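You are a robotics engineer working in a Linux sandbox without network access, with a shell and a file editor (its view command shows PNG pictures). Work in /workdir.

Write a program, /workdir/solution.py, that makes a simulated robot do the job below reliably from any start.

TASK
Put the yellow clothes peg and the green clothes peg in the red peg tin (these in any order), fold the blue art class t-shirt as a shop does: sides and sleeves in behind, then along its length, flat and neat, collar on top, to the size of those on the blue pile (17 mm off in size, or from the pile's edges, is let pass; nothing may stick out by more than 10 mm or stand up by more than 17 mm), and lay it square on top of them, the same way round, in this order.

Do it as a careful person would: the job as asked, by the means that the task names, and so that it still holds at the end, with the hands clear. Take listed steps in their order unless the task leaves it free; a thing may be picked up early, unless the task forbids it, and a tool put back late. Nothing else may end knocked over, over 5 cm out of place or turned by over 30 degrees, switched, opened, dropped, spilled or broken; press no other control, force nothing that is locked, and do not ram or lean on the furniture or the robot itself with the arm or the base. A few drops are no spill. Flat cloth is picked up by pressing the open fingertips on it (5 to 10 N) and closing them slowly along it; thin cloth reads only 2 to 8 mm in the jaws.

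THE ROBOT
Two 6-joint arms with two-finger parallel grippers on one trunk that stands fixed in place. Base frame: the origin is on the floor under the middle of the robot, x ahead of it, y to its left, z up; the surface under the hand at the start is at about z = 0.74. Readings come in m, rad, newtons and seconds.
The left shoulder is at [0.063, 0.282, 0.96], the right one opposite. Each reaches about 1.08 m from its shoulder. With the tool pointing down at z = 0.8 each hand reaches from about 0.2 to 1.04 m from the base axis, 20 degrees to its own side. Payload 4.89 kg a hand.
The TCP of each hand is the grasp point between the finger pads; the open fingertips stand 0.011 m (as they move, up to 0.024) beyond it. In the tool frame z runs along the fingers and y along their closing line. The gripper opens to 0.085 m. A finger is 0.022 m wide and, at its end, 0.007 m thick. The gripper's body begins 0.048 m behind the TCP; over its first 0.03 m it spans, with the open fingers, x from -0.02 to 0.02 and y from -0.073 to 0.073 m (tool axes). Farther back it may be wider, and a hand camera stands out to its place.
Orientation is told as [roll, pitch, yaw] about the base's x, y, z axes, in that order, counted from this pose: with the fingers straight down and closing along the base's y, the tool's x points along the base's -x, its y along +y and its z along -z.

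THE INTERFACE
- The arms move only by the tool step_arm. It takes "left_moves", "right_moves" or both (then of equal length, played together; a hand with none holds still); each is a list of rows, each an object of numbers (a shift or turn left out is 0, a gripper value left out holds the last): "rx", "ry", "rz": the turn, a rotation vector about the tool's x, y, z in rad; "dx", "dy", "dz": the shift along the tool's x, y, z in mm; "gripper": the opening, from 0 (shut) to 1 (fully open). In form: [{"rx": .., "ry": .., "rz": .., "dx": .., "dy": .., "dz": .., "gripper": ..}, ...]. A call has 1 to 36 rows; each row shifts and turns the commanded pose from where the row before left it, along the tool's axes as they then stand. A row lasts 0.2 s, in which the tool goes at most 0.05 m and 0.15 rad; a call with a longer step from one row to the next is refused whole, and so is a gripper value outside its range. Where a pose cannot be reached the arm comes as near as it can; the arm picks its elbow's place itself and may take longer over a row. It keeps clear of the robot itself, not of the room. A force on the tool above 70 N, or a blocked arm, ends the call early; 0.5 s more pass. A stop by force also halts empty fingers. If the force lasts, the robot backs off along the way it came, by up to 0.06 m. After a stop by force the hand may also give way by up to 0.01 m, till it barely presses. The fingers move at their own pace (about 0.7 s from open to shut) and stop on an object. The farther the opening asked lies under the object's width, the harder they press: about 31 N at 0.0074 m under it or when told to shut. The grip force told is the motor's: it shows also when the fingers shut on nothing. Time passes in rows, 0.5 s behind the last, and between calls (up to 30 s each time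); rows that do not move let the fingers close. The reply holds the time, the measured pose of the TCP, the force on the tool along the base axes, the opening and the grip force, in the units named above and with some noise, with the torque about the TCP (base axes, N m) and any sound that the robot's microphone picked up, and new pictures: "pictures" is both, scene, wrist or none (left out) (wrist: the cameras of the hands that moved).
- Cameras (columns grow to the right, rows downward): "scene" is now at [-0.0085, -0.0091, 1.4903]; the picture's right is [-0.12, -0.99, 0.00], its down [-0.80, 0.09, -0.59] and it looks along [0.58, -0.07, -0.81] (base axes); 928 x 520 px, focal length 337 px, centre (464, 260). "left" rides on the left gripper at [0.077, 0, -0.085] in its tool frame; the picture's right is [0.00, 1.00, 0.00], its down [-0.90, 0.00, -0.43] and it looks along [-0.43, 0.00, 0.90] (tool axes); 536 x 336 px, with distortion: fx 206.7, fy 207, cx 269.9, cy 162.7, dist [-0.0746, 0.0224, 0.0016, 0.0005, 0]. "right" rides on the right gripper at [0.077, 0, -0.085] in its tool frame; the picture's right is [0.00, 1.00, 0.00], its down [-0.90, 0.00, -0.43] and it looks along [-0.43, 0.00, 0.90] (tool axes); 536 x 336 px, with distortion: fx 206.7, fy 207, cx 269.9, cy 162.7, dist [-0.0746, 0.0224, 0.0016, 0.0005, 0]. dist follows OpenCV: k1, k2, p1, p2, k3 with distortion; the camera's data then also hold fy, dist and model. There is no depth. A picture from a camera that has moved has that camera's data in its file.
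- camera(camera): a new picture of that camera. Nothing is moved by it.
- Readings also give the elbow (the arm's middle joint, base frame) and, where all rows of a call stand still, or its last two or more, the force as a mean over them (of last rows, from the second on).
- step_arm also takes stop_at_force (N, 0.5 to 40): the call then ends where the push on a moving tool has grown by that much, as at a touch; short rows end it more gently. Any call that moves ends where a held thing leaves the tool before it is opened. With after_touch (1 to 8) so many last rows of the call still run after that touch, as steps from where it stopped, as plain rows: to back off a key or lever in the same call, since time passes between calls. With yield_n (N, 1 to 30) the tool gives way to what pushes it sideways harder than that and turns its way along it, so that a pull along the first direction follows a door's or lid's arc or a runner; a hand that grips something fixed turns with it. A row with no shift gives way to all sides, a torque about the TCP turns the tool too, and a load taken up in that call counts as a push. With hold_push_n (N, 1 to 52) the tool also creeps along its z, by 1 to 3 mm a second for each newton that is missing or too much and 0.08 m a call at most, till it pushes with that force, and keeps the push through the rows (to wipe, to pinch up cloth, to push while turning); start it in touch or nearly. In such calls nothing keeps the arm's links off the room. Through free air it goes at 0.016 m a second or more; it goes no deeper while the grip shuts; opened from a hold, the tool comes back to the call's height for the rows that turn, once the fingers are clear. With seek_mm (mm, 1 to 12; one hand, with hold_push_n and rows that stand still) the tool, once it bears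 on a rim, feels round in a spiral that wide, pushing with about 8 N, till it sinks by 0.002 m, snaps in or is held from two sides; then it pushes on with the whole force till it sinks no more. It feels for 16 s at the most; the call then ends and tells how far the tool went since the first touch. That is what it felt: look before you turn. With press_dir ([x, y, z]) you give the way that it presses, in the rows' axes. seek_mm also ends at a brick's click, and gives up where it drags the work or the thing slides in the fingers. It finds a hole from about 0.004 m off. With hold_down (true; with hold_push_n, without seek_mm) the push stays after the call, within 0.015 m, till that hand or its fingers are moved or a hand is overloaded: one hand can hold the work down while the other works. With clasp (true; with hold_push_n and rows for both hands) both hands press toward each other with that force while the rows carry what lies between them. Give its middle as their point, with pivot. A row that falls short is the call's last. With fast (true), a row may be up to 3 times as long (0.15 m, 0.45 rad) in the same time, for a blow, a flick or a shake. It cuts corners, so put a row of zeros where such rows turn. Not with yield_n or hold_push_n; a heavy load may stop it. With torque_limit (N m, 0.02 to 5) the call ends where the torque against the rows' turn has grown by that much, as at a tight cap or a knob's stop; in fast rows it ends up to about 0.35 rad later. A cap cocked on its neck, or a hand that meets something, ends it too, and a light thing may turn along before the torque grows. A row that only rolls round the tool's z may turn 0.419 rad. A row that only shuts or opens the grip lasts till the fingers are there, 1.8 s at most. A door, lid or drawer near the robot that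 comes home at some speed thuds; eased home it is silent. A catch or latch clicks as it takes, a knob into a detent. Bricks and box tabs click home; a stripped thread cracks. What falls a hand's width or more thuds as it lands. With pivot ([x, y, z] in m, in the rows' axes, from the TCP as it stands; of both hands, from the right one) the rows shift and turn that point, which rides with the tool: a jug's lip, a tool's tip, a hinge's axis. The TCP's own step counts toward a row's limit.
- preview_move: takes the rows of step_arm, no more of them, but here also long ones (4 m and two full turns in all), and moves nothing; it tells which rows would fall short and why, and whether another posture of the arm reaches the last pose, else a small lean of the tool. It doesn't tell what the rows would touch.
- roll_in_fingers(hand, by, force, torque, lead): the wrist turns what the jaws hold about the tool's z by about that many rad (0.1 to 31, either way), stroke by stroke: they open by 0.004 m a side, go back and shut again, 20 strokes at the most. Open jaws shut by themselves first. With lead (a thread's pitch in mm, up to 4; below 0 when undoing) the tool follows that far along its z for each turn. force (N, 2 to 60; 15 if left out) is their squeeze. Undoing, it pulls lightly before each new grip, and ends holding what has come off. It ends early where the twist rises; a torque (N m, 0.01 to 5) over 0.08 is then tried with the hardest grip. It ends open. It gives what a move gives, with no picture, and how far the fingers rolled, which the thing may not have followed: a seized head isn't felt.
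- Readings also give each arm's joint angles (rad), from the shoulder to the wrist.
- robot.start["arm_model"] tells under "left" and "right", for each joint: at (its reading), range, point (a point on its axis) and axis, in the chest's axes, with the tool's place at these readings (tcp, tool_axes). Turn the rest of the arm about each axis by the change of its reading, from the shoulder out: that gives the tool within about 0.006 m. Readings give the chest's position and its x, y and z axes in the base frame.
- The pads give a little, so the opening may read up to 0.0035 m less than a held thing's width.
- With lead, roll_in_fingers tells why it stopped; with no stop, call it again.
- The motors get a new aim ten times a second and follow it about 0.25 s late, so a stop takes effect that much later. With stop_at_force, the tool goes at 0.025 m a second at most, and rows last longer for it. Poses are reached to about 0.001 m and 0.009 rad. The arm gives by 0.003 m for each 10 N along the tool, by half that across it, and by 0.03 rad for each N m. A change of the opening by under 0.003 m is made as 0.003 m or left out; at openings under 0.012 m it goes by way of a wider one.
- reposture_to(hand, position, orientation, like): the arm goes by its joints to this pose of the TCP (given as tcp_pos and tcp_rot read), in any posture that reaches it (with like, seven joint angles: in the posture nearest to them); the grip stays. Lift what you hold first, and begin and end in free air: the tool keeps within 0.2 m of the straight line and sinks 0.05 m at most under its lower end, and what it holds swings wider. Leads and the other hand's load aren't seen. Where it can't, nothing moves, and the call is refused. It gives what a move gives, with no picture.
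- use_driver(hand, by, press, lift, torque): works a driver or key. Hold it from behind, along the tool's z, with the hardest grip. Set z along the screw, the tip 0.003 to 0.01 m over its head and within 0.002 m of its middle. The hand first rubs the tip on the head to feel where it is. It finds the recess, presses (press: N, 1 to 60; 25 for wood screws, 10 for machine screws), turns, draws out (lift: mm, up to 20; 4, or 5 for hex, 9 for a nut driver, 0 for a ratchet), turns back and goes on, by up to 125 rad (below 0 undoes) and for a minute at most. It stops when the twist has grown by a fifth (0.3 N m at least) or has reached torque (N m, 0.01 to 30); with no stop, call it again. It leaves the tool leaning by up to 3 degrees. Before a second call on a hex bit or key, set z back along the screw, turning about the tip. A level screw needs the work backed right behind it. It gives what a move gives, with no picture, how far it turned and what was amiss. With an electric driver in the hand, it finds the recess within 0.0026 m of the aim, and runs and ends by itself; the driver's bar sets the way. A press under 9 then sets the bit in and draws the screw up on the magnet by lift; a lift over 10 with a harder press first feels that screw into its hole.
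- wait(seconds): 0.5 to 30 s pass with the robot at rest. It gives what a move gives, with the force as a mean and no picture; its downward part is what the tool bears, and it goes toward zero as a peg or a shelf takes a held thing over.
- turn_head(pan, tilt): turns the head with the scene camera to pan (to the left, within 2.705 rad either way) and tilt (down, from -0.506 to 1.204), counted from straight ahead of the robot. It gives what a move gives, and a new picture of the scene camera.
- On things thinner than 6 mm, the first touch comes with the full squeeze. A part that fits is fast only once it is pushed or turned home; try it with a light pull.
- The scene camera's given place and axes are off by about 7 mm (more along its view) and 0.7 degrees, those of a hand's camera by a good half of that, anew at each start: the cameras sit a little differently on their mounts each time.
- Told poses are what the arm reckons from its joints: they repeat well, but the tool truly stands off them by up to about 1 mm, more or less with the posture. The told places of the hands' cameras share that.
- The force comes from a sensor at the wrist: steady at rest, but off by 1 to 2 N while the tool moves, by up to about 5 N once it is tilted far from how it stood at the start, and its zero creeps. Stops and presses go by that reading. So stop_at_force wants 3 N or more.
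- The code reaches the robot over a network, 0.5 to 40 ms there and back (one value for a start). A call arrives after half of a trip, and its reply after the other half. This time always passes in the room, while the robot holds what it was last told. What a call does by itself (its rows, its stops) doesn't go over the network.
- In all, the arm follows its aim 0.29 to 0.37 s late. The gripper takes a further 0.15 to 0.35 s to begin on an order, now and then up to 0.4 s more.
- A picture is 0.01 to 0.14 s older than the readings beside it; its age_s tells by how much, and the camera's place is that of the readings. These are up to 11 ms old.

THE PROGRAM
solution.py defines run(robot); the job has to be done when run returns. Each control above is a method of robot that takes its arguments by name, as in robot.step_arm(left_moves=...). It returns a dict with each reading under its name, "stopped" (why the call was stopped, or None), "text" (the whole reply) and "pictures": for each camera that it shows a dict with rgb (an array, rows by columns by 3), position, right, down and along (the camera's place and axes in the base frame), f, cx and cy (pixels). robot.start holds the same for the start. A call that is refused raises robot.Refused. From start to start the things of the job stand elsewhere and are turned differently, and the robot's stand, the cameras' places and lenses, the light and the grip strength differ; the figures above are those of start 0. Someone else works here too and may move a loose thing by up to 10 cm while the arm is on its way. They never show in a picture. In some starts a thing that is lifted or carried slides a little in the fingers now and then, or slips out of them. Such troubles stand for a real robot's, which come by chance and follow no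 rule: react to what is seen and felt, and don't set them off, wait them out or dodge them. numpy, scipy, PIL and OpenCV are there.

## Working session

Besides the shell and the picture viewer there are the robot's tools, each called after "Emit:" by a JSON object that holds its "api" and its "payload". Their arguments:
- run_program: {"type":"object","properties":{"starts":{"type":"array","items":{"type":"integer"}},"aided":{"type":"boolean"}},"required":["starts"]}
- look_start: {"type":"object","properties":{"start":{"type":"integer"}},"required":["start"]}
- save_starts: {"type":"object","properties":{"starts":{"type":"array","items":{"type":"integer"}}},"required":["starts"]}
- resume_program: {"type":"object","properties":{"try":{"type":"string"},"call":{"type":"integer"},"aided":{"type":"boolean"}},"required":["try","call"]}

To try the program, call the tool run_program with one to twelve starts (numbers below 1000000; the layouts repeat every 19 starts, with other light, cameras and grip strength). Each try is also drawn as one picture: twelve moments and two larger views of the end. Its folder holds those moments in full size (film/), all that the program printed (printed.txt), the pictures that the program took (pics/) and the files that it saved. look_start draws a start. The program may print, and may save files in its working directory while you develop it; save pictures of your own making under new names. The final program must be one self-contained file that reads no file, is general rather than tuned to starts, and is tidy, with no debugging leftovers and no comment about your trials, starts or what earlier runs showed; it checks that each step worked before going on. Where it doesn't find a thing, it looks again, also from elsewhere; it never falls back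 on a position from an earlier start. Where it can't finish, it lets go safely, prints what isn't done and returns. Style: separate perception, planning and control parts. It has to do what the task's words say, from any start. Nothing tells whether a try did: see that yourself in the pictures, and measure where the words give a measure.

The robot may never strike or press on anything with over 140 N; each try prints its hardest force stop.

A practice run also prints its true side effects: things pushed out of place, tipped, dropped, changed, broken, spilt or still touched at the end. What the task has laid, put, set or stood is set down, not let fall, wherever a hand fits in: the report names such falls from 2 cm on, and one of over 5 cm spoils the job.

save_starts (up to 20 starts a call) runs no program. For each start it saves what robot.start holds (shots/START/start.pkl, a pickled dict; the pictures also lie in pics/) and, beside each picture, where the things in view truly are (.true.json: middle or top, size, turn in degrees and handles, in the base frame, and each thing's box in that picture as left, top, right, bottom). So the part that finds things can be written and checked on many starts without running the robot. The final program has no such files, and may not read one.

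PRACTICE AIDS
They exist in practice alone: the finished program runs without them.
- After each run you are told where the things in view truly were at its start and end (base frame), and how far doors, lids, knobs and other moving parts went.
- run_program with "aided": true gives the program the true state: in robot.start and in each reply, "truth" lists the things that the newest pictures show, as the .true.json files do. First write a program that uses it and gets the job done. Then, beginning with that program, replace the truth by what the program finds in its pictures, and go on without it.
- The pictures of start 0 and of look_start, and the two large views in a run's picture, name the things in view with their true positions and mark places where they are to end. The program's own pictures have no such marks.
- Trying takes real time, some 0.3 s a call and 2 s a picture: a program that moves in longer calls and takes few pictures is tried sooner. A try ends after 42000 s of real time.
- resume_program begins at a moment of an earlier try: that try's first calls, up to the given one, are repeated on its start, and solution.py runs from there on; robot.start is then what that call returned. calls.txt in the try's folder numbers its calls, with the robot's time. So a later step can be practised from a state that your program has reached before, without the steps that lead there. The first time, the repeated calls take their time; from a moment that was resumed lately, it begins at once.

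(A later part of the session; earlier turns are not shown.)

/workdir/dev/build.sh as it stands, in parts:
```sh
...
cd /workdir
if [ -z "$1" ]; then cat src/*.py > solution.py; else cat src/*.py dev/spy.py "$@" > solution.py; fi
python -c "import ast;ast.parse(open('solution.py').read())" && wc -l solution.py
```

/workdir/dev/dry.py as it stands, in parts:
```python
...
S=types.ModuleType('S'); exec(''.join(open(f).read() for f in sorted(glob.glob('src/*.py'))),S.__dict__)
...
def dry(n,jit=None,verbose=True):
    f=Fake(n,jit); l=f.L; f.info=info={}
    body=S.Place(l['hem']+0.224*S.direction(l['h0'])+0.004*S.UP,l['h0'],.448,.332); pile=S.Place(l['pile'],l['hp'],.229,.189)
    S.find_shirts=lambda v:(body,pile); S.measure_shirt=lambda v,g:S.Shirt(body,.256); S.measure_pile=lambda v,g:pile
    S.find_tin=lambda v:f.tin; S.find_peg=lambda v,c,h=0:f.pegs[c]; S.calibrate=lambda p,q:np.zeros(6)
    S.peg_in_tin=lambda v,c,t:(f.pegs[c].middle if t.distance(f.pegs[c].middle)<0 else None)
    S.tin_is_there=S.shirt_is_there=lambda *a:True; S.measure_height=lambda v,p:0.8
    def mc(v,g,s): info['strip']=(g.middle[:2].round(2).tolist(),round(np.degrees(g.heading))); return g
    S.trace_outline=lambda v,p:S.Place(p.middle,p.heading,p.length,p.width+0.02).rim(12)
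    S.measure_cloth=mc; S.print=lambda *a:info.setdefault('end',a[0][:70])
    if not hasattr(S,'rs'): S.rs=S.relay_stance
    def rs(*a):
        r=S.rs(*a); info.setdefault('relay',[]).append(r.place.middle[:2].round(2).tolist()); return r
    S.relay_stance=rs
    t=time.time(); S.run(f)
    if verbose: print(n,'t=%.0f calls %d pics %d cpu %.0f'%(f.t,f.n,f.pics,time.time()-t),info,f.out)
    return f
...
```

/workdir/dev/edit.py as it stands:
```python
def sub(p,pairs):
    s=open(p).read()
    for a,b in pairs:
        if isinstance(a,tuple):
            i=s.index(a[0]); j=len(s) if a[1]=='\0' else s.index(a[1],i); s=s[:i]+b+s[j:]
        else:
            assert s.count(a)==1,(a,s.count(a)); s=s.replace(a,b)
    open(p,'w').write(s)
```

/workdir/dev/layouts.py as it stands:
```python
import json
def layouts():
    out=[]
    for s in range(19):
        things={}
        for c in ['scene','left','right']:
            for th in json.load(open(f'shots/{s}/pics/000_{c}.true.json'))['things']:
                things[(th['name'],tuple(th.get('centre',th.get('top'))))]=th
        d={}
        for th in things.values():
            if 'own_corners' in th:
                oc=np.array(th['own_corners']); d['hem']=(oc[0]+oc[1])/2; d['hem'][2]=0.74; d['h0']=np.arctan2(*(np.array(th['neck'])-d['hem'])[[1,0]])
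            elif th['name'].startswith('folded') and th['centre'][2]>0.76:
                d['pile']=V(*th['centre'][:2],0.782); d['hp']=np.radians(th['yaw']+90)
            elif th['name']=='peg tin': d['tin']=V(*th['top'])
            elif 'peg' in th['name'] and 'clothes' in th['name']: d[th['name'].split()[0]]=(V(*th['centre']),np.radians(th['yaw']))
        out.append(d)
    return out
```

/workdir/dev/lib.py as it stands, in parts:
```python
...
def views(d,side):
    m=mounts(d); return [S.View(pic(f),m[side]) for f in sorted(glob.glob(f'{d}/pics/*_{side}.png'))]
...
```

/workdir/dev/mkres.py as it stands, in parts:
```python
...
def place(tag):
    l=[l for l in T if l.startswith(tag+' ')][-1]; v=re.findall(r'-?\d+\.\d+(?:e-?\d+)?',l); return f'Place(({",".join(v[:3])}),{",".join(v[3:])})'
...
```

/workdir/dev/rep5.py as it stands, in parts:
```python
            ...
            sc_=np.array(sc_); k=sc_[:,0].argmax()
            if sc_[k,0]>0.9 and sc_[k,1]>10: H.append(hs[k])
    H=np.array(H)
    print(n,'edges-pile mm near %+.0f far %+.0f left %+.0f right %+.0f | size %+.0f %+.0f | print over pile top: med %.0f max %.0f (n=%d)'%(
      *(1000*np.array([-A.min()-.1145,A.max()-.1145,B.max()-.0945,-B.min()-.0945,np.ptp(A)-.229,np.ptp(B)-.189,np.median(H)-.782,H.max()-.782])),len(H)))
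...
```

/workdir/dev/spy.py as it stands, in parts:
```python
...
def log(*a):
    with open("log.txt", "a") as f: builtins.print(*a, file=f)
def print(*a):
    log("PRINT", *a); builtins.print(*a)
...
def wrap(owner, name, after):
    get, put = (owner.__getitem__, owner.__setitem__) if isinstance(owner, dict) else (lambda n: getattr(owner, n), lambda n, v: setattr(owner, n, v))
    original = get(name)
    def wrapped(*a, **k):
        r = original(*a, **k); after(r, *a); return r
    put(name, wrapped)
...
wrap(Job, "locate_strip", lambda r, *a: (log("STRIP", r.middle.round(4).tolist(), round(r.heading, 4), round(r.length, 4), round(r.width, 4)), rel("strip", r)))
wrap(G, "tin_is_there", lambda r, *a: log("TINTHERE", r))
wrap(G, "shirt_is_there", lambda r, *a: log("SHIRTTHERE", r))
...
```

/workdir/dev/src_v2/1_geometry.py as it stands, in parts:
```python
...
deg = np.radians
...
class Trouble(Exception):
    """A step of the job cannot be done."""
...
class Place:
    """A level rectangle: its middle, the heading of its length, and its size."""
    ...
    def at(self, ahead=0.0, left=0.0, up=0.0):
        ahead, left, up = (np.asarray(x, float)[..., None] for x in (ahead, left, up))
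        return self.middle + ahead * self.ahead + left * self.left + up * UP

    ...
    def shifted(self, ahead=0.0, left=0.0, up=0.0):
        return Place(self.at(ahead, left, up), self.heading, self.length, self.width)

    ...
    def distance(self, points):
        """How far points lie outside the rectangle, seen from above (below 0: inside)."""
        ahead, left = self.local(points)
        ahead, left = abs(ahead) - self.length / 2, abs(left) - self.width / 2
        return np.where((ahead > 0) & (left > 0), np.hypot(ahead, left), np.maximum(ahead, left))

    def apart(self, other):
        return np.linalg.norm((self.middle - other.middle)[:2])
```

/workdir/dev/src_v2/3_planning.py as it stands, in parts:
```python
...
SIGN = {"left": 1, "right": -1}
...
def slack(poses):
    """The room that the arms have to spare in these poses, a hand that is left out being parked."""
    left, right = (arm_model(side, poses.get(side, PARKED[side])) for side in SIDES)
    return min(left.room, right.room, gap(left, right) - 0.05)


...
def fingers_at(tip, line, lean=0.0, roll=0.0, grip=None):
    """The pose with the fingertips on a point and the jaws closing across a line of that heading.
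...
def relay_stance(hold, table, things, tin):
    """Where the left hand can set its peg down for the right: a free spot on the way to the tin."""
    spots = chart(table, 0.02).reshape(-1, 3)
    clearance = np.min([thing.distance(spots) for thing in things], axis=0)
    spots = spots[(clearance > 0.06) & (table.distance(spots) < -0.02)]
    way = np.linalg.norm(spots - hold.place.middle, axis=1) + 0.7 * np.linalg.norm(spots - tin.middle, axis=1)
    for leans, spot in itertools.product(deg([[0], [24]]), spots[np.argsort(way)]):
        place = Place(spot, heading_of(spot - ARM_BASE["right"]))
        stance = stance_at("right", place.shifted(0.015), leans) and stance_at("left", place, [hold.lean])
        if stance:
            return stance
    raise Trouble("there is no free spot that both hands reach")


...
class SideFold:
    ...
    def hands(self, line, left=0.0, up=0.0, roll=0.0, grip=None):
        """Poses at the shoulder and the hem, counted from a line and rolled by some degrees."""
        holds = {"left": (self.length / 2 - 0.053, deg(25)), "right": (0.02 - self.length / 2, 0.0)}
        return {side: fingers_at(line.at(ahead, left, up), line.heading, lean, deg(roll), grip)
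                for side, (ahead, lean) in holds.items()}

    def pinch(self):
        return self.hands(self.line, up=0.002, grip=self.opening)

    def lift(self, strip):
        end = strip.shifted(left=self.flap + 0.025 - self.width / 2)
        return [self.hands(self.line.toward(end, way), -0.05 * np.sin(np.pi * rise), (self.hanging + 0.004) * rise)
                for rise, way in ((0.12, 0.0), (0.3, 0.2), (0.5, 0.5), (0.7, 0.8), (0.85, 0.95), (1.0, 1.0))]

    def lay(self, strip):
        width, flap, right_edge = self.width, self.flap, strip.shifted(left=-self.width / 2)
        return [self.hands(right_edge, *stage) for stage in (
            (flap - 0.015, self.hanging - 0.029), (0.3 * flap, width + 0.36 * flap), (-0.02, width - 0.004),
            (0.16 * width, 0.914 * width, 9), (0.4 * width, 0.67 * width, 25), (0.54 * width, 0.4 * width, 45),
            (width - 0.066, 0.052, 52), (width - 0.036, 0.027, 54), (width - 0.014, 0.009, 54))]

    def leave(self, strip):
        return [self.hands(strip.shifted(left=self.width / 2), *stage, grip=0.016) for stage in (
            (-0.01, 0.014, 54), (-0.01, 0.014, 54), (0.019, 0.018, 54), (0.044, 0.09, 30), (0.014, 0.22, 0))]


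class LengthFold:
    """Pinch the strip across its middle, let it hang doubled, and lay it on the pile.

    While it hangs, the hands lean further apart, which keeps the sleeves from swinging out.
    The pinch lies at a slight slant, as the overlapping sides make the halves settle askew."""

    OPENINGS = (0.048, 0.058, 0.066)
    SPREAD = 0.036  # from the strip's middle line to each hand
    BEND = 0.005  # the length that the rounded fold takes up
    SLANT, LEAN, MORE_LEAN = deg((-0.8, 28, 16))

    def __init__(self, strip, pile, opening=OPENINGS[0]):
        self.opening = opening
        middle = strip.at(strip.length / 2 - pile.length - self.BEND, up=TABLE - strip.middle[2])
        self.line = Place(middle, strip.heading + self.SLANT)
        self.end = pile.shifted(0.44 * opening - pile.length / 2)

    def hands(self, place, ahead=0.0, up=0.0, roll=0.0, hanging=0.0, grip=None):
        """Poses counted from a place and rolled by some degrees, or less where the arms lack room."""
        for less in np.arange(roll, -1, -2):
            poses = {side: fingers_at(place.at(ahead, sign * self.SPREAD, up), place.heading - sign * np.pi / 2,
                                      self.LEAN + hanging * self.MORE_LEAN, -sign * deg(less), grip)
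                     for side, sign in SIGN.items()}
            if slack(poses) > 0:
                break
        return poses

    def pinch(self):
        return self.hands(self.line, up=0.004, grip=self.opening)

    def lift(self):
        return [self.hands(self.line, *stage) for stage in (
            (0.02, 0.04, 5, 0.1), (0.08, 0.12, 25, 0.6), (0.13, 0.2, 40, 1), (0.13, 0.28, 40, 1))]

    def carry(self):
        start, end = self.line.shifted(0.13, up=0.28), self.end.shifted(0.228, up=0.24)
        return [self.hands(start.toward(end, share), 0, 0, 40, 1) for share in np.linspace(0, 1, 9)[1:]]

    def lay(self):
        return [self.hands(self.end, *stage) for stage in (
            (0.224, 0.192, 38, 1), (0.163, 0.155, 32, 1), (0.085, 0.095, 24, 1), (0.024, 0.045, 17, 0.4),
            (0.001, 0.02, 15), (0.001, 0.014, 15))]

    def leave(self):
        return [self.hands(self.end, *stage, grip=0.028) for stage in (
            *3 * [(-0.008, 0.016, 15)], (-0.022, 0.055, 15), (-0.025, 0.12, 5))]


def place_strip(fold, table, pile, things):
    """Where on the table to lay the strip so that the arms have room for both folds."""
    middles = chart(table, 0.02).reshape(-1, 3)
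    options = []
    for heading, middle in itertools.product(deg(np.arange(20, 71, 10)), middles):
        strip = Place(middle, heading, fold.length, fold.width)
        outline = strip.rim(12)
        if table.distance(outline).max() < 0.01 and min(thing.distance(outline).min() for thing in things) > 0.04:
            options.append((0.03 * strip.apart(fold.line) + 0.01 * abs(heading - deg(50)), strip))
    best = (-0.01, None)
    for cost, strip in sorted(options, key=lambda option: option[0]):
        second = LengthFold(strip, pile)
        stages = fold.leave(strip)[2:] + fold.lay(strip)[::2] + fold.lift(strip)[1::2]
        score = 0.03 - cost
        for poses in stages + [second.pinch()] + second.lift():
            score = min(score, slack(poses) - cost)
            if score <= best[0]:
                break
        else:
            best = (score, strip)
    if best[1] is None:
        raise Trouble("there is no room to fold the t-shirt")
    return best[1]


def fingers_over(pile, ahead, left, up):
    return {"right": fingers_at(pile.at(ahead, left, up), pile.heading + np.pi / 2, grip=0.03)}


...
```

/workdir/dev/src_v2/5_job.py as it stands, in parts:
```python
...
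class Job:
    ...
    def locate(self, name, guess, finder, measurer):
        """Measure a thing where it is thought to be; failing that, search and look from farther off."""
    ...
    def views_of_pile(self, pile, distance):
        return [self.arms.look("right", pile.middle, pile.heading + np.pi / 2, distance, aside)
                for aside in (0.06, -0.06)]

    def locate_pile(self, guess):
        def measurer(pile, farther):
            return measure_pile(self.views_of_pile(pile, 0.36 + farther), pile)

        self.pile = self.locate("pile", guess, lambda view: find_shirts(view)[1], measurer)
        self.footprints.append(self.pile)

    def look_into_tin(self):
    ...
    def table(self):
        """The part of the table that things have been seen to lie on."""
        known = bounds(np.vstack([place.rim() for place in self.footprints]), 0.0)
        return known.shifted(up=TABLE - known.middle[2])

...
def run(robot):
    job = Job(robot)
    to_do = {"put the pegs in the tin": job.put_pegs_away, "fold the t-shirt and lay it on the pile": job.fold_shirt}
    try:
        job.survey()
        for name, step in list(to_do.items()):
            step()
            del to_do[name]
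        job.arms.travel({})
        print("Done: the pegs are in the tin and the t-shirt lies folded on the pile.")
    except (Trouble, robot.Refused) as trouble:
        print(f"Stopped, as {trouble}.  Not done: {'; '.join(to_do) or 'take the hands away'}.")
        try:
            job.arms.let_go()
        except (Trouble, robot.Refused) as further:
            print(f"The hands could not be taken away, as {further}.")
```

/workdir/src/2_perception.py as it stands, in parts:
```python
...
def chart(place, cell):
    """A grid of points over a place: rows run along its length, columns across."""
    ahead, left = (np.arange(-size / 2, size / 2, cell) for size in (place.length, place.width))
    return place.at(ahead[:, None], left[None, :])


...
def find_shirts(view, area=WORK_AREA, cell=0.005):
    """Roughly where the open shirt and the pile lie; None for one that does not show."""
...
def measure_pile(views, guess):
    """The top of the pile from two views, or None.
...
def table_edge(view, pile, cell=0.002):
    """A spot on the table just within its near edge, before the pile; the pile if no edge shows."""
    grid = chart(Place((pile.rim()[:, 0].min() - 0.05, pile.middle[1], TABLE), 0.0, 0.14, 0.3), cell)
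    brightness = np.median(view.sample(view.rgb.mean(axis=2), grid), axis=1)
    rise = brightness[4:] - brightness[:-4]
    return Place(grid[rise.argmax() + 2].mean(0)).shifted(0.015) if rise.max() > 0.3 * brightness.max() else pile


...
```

View /workdir/view/a.png

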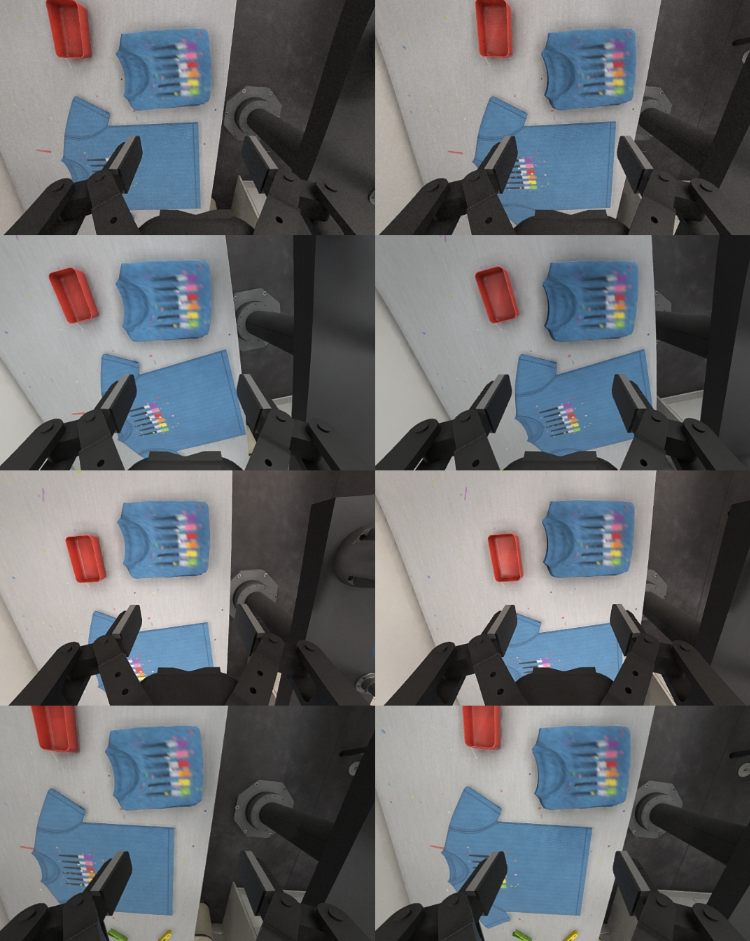

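```bash
cd /workdir && cat > /tmp/e3.py <<'EOF'
import sys; sys.path.insert(0,'dev')
from edit import sub
sub('src/5_job.py',[('''            return measure_pile(self.views_of_pile(pile, 0.36 + farther), pile)

        self.pile = self.locate("pile", guess, lambda view: find_shirts(view)[1], measurer)
        self.footprints.append(self.pile)
''','''            views = self.views_of_pile(pile, 0.36 + farther)
            pile = measure_pile(views, pile)
            return pile and (pile, table_edge(views[1], pile))

        self.pile, edge = self.locate("pile", guess, lambda view: find_shirts(view)[1], measurer)
        self.footprints += [self.pile, edge]
'''),
('"""The part of the table that things have been seen to lie on."""','"""The part of the table that has been seen: from its near edge to where things lay."""')])
sub('src/3_planning.py',[(('''    def hands(self, place, ahead=0.0, up=0.0, roll=0.0, hanging=0.0, grip=None):''','''    def pinch(self):
        return self.hands(self.line, up=0.004'''),
'''    def hands(self, place, ahead=0.0, up=0.0, roll=0.0, hanging=0.0, grip=None):
        """Poses counted from a place and rolled by some degrees, or as near that as the arms have room for."""
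        tried = []
        for leaning, rolled in itertools.product((0, 1, 2), sorted(roll + self.ROLL_LEEWAY, key=lambda r: abs(r - roll))):
            lean = self.LEAN + hanging * self.MORE_LEAN * (1 + leaning / 2)
            poses = {side: fingers_at(place.at(ahead, sign * self.SPREAD, up), place.heading - sign * np.pi / 2,
                                      lean, -sign * deg(rolled), grip)
                     for side, sign in SIGN.items()}
            tried.append((slack(poses), poses))
            if tried[-1][0] > 0 or not roll:
                break
        return max(tried, key=lambda attempt: attempt[0])[1]

'''),
('''    SLANT, LEAN, MORE_LEAN = deg((-0.8, 28, 16))
''','''    SLANT, LEAN, MORE_LEAN = deg((-0.8, 28, 16))
    ROLL_LEEWAY = np.arange(-24, 25, 3)
'''),
(('def place_strip(fold, table, pile, things):','def fingers_over('),
'''def fold_stages(fold, strip, pile):
    """The poses of both folds that decide whether the arms have room for a strip's place."""
    yield from fold.leave(strip)[2:]
    yield from fold.lay(strip)[::2]
    yield from fold.lift(strip)[1::2]
    second = LengthFold(strip, pile)
    yield second.pinch()
    yield from second.lift()


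def place_strip(fold, table, pile, things):
    """Where on the table to lay the strip: near the shirt, where the arms have room for both folds."""
    def best_of(headings, area, cell, best):
        options = []
        for heading, middle in itertools.product(headings, chart(area, cell).reshape(-1, 3)):
            strip = Place(middle, heading, fold.length, fold.width)
            rim = strip.rim(12)
            if table.distance(rim).max() < 0.01 and min(thing.distance(rim).min() for thing in things) > 0.04:
                options.append((0.03 * strip.apart(fold.line) + 0.01 * abs(heading - deg(50)), strip))
        for cost, strip in sorted(options, key=lambda option: option[0]):
            score = 0.03 - cost
            for poses in fold_stages(fold, strip, pile):
                score = min(score, slack(poses) - cost)
                if score <= best[0]:
                    break
            else:
                best = (score, strip)
        return best

    score, strip = best_of(deg(np.arange(20, 71, 10)), table, 0.02, (-0.05, None))
    if strip:
        around = Place(strip.middle, 0.0, 0.045, 0.045)
        score, strip = best_of(strip.heading + deg((-5, 0, 5)), around, 0.005, (score, strip))
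    if score < -0.025:
        raise Trouble("there is no room to fold the t-shirt")
    return strip


''')])
sub('dev/dry.py',[("S.measure_height=lambda v,p:0.8","S.measure_height=lambda v,p:0.8; S.table_edge=lambda v,p:S.Place((l['tin'][0]-0.37,p.middle[1],0.74))")])
EOF
python /tmp/e3.py; export OMP_NUM_THREADS=1 OPENBLAS_NUM_THREADS=1; (timeout 570 python dev/mc.py 50 1 0.91 > /tmp/mc1.txt 2>&1 &  timeout 570 python dev/mc.py 60 2 0.71 0.76 0.81 0.86 > /tmp/mc2.txt 2>&1; wait); sed "s/'relay': \[[^a-z]*//; s/: the pegs are in the tin and the t-shirt lies folded on the pile.//; s/move\///g" /tmp/mc1.txt /tmp/mc2.txt | cut -c1-260
```

```text
21 tin [ 0.91  -0.395] hem [ 0.59  -0.017] pile [ 0.695 -0.43 ] -2 {strip': ([0.76, 0.09], 50), 'end': 'Done'} ['call 67 pinch_strip/fold_onto_pile -0.000', 'call 73 move_cloth -0.010', 'call 74 move_cloth -0.008'] cpu 3
22 tin [ 0.91  -0.445] hem [ 0.627 -0.058] pile [ 0.691 -0.439] -15 {strip': ([0.76, 0.08], 50), 'end': 'Done'} ['call 71 move_cloth -0.001', 'call 83 move_cloth -0.045', 'call 84 move_cloth -0.043'] cpu 4
23 tin [ 0.91  -0.445] hem [ 0.632 -0.054] pile [ 0.698 -0.478] -2 {strip': ([0.76, 0.08], 45), 'end': 'Done'} ['call 71 move_cloth -0.004', 'call 83 move_cloth -0.048', 'call 84 move_cloth -0.046'] cpu 4
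31 tin [ 0.91  -0.445] hem [ 0.6   -0.082] pile [ 0.694 -0.435] -15 {strip': ([0.76, 0.08], 45), 'end': 'Done'} ['call 83 move_cloth -0.045', 'call 84 move_cloth -0.043'] cpu 3
38 tin [ 0.91  -0.395] hem [ 0.604 -0.026] pile [ 0.7   -0.427] -2 {strip': ([0.76, 0.1], 50), 'end': 'Done'} ['call 67 pinch_strip/fold_onto_pile -0.000', 'call 73 move_cloth -0.011', 'call 74 move_cloth -0.009'] cpu 3
39 tin [ 0.91  -0.395] hem [ 0.575 -0.01 ] pile [ 0.7   -0.429] -2 {strip': ([0.76, 0.09], 50), 'end': 'Done'} ['call 67 pinch_strip/fold_onto_pile -0.000', 'call 73 move_cloth -0.012', 'call 74 move_cloth -0.010'] cpu 3
47 tin [ 0.91  -0.395] hem [ 0.565 -0.039] pile [ 0.701 -0.423] -2 {strip': ([0.76, 0.09], 50), 'end': 'Done'} ['call 67 pinch_strip/fold_onto_pile -0.000', 'call 73 move_cloth -0.009', 'call 74 move_cloth -0.007'] cpu 3
bad 7 of 50
bad 0 of 60
```

```bash
cd /workdir && cat > /tmp/e4.py <<'EOF'
import sys; sys.path.insert(0,'dev')
from edit import sub
sub('src/3_planning.py',[(('''        for leaning, rolled in itertools.product''','''            tried.append((slack(poses), poses))'''),
'''        for change in sorted(self.ROLL_LEEWAY, key=abs):
            poses = {side: fingers_at(place.at(ahead, sign * self.SPREAD, up), place.heading - sign * np.pi / 2,
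                                      self.LEAN + hanging * self.MORE_LEAN, -sign * deg(roll + change), grip)
                     for side, sign in SIGN.items()}
'''),
("ROLL_LEEWAY = np.arange(-24, 25, 3)","ROLL_LEEWAY = range(-30, 25, 2)  # in degrees"),
('''    def carry(self):
        start, end = self.line.shifted(0.13, up=0.28), self.end.shifted(0.228, up=0.24)
''','''    def reach(self):
        """How far over the pile to hold the hanging shirt: at its far edge, or as near it as the arms get."""
        def room(ahead):
            return min(0.0, slack(self.hands(self.end, ahead, 0.24, 40, 1)))

        return max(np.arange(0.228, 0.14, -0.005), key=room)

    def carry(self):
        start, end = self.line.shifted(0.13, up=0.28), self.end.shifted(self.reach(), up=0.24)
'''),
('''        return [self.hands(self.end, *stage) for stage in (
            (0.224, 0.192, 38, 1)''','''        reach = self.reach()
        return [self.hands(self.end, min(ahead, reach), *stage) for ahead, *stage in (
            (0.224, 0.192, 38, 1)''')])
EOF
python /tmp/e4.py; export OMP_NUM_THREADS=1 OPENBLAS_NUM_THREADS=1; (timeout 570 python dev/mc.py 70 1 0.91 > /tmp/mc1.txt 2>&1 &  timeout 570 python dev/mc.py 70 3 0.71 0.71 0.76 0.86 > /tmp/mc2.txt 2>&1; wait); sed "s/'relay': \[[^a-z]*//; s/: the pegs are in the tin and the t-shirt lies folded on the pile.//; s/move\///g" /tmp/mc1.txt /tmp/mc2.txt | cut -c1-260
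```

```text
42 tin [ 0.91  -0.245] hem [0.581 0.138] pile [ 0.702 -0.22 ] 4 {strip': ([0.75, 0.16], 45), 'end': 'Done'} ['call 77 pinch_strip/fold_onto_pile -0.009', 'call 78 pinch -0.002'] cpu 3
bad 1 of 70
bad 0 of 70
```

```bash
cd /workdir && python dev/dry.py | sed "s/: the pegs are in the tin and the t-shirt lies folded on the pile.//; s/calls.*cpu/cpu/" | cut -c1-230
```

```text
0 t=273 cpu 3 {'strip': ([0.59, 0.05], 50), 'end': 'Done'} []
1 t=276 cpu 3 {'strip': ([0.69, 0.05], 50), 'end': 'Done'} []
2 t=311 cpu 4 {'relay': [[0.6, 0.27], [0.6, 0.27]], 'strip': ([0.71, 0.13], 50), 'end': 'Done'} []
3 t=290 cpu 4 {'relay': [[0.73, -0.15]], 'strip': ([0.71, 0.16], 45), 'end': 'Done'} []
4 t=292 cpu 3 {'relay': [[0.65, 0.23]], 'strip': ([0.72, 0.11], 50), 'end': 'Done'} []
5 t=310 cpu 4 {'relay': [[0.46, 0.36], [0.46, 0.18]], 'strip': ([0.68, 0.19], 50), 'end': 'Done'} []
6 t=315 cpu 4 {'relay': [[0.48, 0.35], [0.72, -0.09]], 'strip': ([0.67, 0.19], 50), 'end': 'Done'} []
7 t=310 cpu 3 {'relay': [[0.62, 0.26], [0.62, 0.26]], 'strip': ([0.77, 0.14], 35), 'end': 'Done'} []
8 t=296 cpu 2 {'relay': [[0.64, 0.24]], 'strip': ([0.76, 0.12], 40), 'end': 'Done'} []
9 t=309 cpu 3 {'relay': [[0.56, 0.31], [0.56, 0.13]], 'strip': ([0.77, 0.14], 35), 'end': 'Done'} []
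10 t=292 cpu 3 {'relay': [[0.56, 0.31]], 'strip': ([0.69, 0.1], 50), 'end': 'Done'} []
11 t=275 cpu 3 {'strip': ([0.69, 0.11], 50), 'end': 'Done'} []
12 t=283 cpu 2 {'relay': [[0.49, 0.35]], 'strip': ([0.59, 0.15], 60), 'end': 'Done'} []
13 t=312 cpu 3 {'relay': [[0.63, 0.39], [0.63, 0.39]], 'strip': ([0.7, 0.19], 45), 'end': 'Done'} []
14 t=276 cpu 4 {'strip': ([0.7, 0.09], 50), 'end': 'Done'} []
15 t=277 cpu 3 {'strip': ([0.64, 0.05], 50), 'end': 'Done'} []
16 t=294 cpu 3 {'relay': [[0.57, 0.27]], 'strip': ([0.73, 0.13], 45), 'end': 'Done'} []
17 t=311 cpu 4 {'relay': [[0.61, 0.26], [0.61, 0.26]], 'strip': ([0.72, 0.11], 50), 'end': 'Done'} []
18 t=312 cpu 3 {'relay': [[0.71, -0.08], [0.71, -0.08]], 'strip': ([0.7, 0.18], 45), 'end': 'Done'} []
```

```bash
cd /workdir && python - <<'EOF'
import sys; sys.path.insert(0,'dev')
from edit import sub
sub('src/3_planning.py',[("(table.distance(spots) < -0.02)","(table.distance(spots) < -0.035)")])
sub('dev/spy.py',[('wrap(G, "tin_is_there"','wrap(G, "table_edge", lambda r, *a: log("EDGE", r.middle.round(3)))\nwrap(G, "place_strip", lambda r, *a: log("PLAN", r.middle.round(3), round(np.degrees(r.heading))))\nwrap(G, "tin_is_there"')])
EOF
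export OMP_NUM_THREADS=1 OPENBLAS_NUM_THREADS=1; (timeout 500 python dev/mc.py 80 5 0.71 0.76 0.81 0.86 0.91 > /tmp/mc1.txt 2>&1 & python dev/dry.py > /tmp/dry.txt; python dev/rep5.py 030 "1048:0.627,-0.307,-93 1049:0.622,-0.405,-93 1050:0.58,-0.187,-97 1051:0.579,-0.262,-83 1052:0.676,-0.256,-95 1053:0.691,-0.342,-75 1055:0.586,-0.313,-83 1056:0.582,-0.332,-96 1057:0.497,-0.233,-100 1058:0.618,-0.23,-86 1059:0.54,-0.374,-87" | paste - - | sed 's/ *triangulated near edge beyond the pile:/ tri/; s/print over pile top/top/'; wait); cut -c1-250 /tmp/mc1.txt; grep -c Done /tmp/dry.txt; grep -o "'relay': [^s]*" /tmp/dry.txt | tr '\n' ' '; dev/build.sh dev/m_full.py
```

```text
1048 edges-pile mm near +8 far -1 left +2 right -4 | size +7 -2 | top: med 25 max 38 (n=40)	 tri mean +2.8 max +6.5 at height 20
1049 edges-pile mm near +2 far -1 left -2 right +3 | size +1 +0 | top: med 21 max 29 (n=41)	 tri mean -2.6 max +0.7 at height 14
1050 edges-pile mm near -0 far +4 left +0 right +2 | size +4 +2 | top: med 20 max 25 (n=40)	 tri mean -4.1 max -1.9 at height 13
1051 edges-pile mm near +4 far +3 left +0 right +3 | size +7 +3 | top: med 20 max 27 (n=48)	 tri mean +1.4 max +5.3 at height 13
1052 edges-pile mm near +5 far +1 left +1 right -2 | size +6 -2 | top: med 24 max 32 (n=42)	 tri mean -0.1 max +4.4 at height 15
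1053 edges-pile mm near +12 far -6 left -5 right +7 | size +6 +2 | top: med 23 max 30 (n=46)	 tri mean +7.8 max +9.6 at height 20
1055 edges-pile mm near +2 far +7 left +5 right +4 | size +8 +9 | top: med 20 max 25 (n=40)	 tri mean -1.2 max +1.5 at height 11
1056 edges-pile mm near +8 far -3 left -4 right +2 | size +5 -2 | top: med 22 max 46 (n=40)	 tri mean +2.6 max +6.2 at height 16
1057 edges-pile mm near +6 far -1 left -5 right -3 | size +4 -8 | top: med 24 max 32 (n=44)	 tri mean +2.9 max +4.2 at height 15
1058 edges-pile mm near +3 far -1 left -3 right +3 | size +2 -0 | top: med 26 max 32 (n=43)	 tri mean -1.6 max +1.0 at height 18
1059 edges-pile mm near +3 far +4 left -1 right -1 | size +6 -2 | top: med 24 max 32 (n=41)	 tri mean +0.2 max +1.8 at height 15
bad 0 of 80
19
'relay': [[0.6, 0.27], [0.6, 0.27]], ' 'relay': [[0.73, -0.15]], ' 'relay': [[0.65, 0.23]], ' 'relay': [[0.48, 0.04], [0.48, 0.04]], ' 'relay': [[0.48, 0.35], [0.72, -0.09]], ' 'relay': [[0.62, 0.26], [0.62, 0.26]], ' 'relay': [[0.64, 0.24]], ' 'relay': [[0.64, 0.37], [0.68, 0.35]], ' 'relay': [[0.56, 0.31]], ' 'relay': [[0.49, 0.35]], ' 'relay': [[0.63, 0.39], [0.63, 0.39]], ' 'relay': [[0.57, 0.27]], ' 'relay': [[0.61, 0.26], [0.61, 0.26]], ' 'relay': [[0.71, -0.08], [0.71, -0.08]], ' 1311 solution.py
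```

View /workdir/view/a.png

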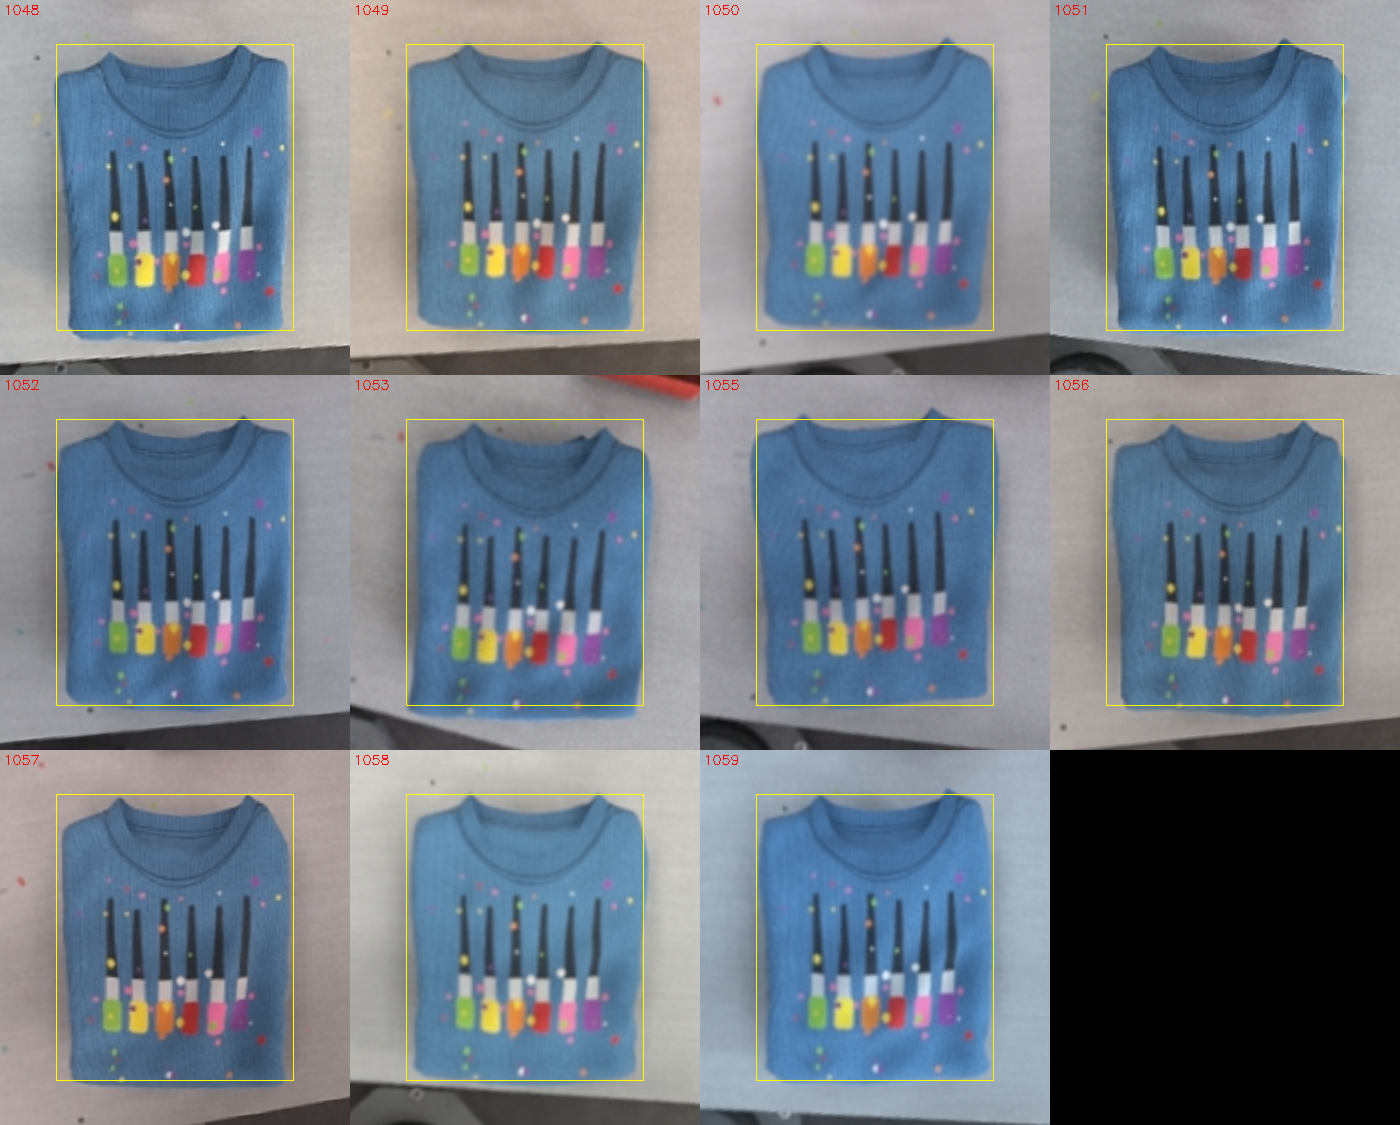

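```bash
cd /workdir && python - <<'EOF'
import sys; sys.path.insert(0,'dev')
from edit import sub
sub('dev/rep5.py',[("if sc_[k,0]>0.9 and sc_[k,1]>10: H.append(hs[k])","""if len(sys.argv)>3: print('%3.0f%s'%(1000*(hs[k]-.782),'(%.2f,%2d)'%(sc_[k,0],(sc_[:,0]>sc_[k,0]-0.02).sum())),end='\\n' if pb>0.05 else ' ')
            if sc_[k,0]>0.9 and sc_[k,1]>10 and (sc_[:,0]>sc_[k,0]-0.02).sum()<=12: H.append(hs[k])""")])
EOF
python dev/rep5.py 030 "1048:0.627,-0.307,-93 1056:0.582,-0.332,-96" v
```

```text
 25(0.71, 8)  21(0.95, 6)  24(0.90, 6)  25(0.75, 4)  26(0.95, 5)  27(0.95, 5)  29(0.86, 6)
 25(0.86, 5)  23(0.98,11)  27(0.97, 6)  26(0.93, 5)  26(0.96, 5)  26(0.95, 5)  25(0.90, 4)
 21(0.97, 5)  30(0.93, 6)  28(0.94, 5)  24(0.96, 4)  24(0.97, 4)  24(0.98, 4)  24(0.97, 3)
 21(0.97, 6)  30(0.93, 6)  29(0.94, 4)  24(0.96, 4)  23(0.99, 4)  24(0.98, 3)  24(0.97, 3)
 25(0.96,32)  38(0.98,40)  30(0.97,10)  24(0.94, 6)  25(0.97, 8)  23(0.98, 7)  23(0.98, 7)
 25(0.95,12)  32(0.96,15)  30(0.96,10)  26(0.95, 6)  25(0.96, 5)  23(0.96, 6)  23(0.96, 9)
 26(0.90, 6)  30(0.89, 5)  30(0.89, 3)  29(0.92, 4)  28(0.90, 4)  25(0.88, 4)  24(0.92, 7)
 25(0.84, 7)  26(0.88, 4)  28(0.74, 2)  29(0.70, 1)  26(0.80, 3)  23(0.89, 5)  22(0.77, 6)
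1048 edges-pile mm near +8 far -1 left +2 right -4 | size +7 -2 | print over pile top: med 24 max 30 (n=37)
     triangulated near edge beyond the pile: mean +2.8 max +6.5 at height 20
 19(0.82, 6)  23(0.96, 7)  25(0.95,12)  19(0.88, 5)  20(0.95, 5)  21(0.94, 6)  23(0.88, 7)
 19(0.94, 4)  25(0.97,10)  24(0.96, 5)  20(0.95, 5)  21(0.98, 6)  21(0.96, 5)  19(0.73, 5)
 22(0.97, 5)  30(0.96, 5)  28(0.94, 4)  21(0.95, 5)  22(0.98, 5)  20(0.97, 4)  19(0.96, 6)
 23(0.97, 6)  31(0.98, 4)  29(0.96, 5)  21(0.96, 6)  23(0.99, 5)  21(0.98, 5)  20(0.95, 5)
 26(0.98,32)  46(0.98,37)  30(0.98,12)  21(0.98, 6)  25(0.97,44)  21(0.98, 7)  18(0.92, 6)
 26(0.98,12)  30(0.98, 9)  31(0.98,10)  23(0.96, 6)  21(0.97, 8)  22(0.98, 8)  22(0.90, 6)
 26(0.92, 6)  30(0.90, 4)  30(0.93, 4)  27(0.89, 4)  23(0.89, 4)  22(0.95, 6)  21(0.79, 6)
 22(0.91, 6)  26(0.91, 5)  29(0.75, 3)  27(0.63, 3)  25(0.94, 5)  26(0.92, 7)  27(0.83, 8)
1056 edges-pile mm near +8 far -3 left -4 right +2 | size +5 -2 | print over pile top: med 22 max 31 (n=37)
     triangulated near edge beyond the pile: mean +2.6 max +6.2 at height 16
```

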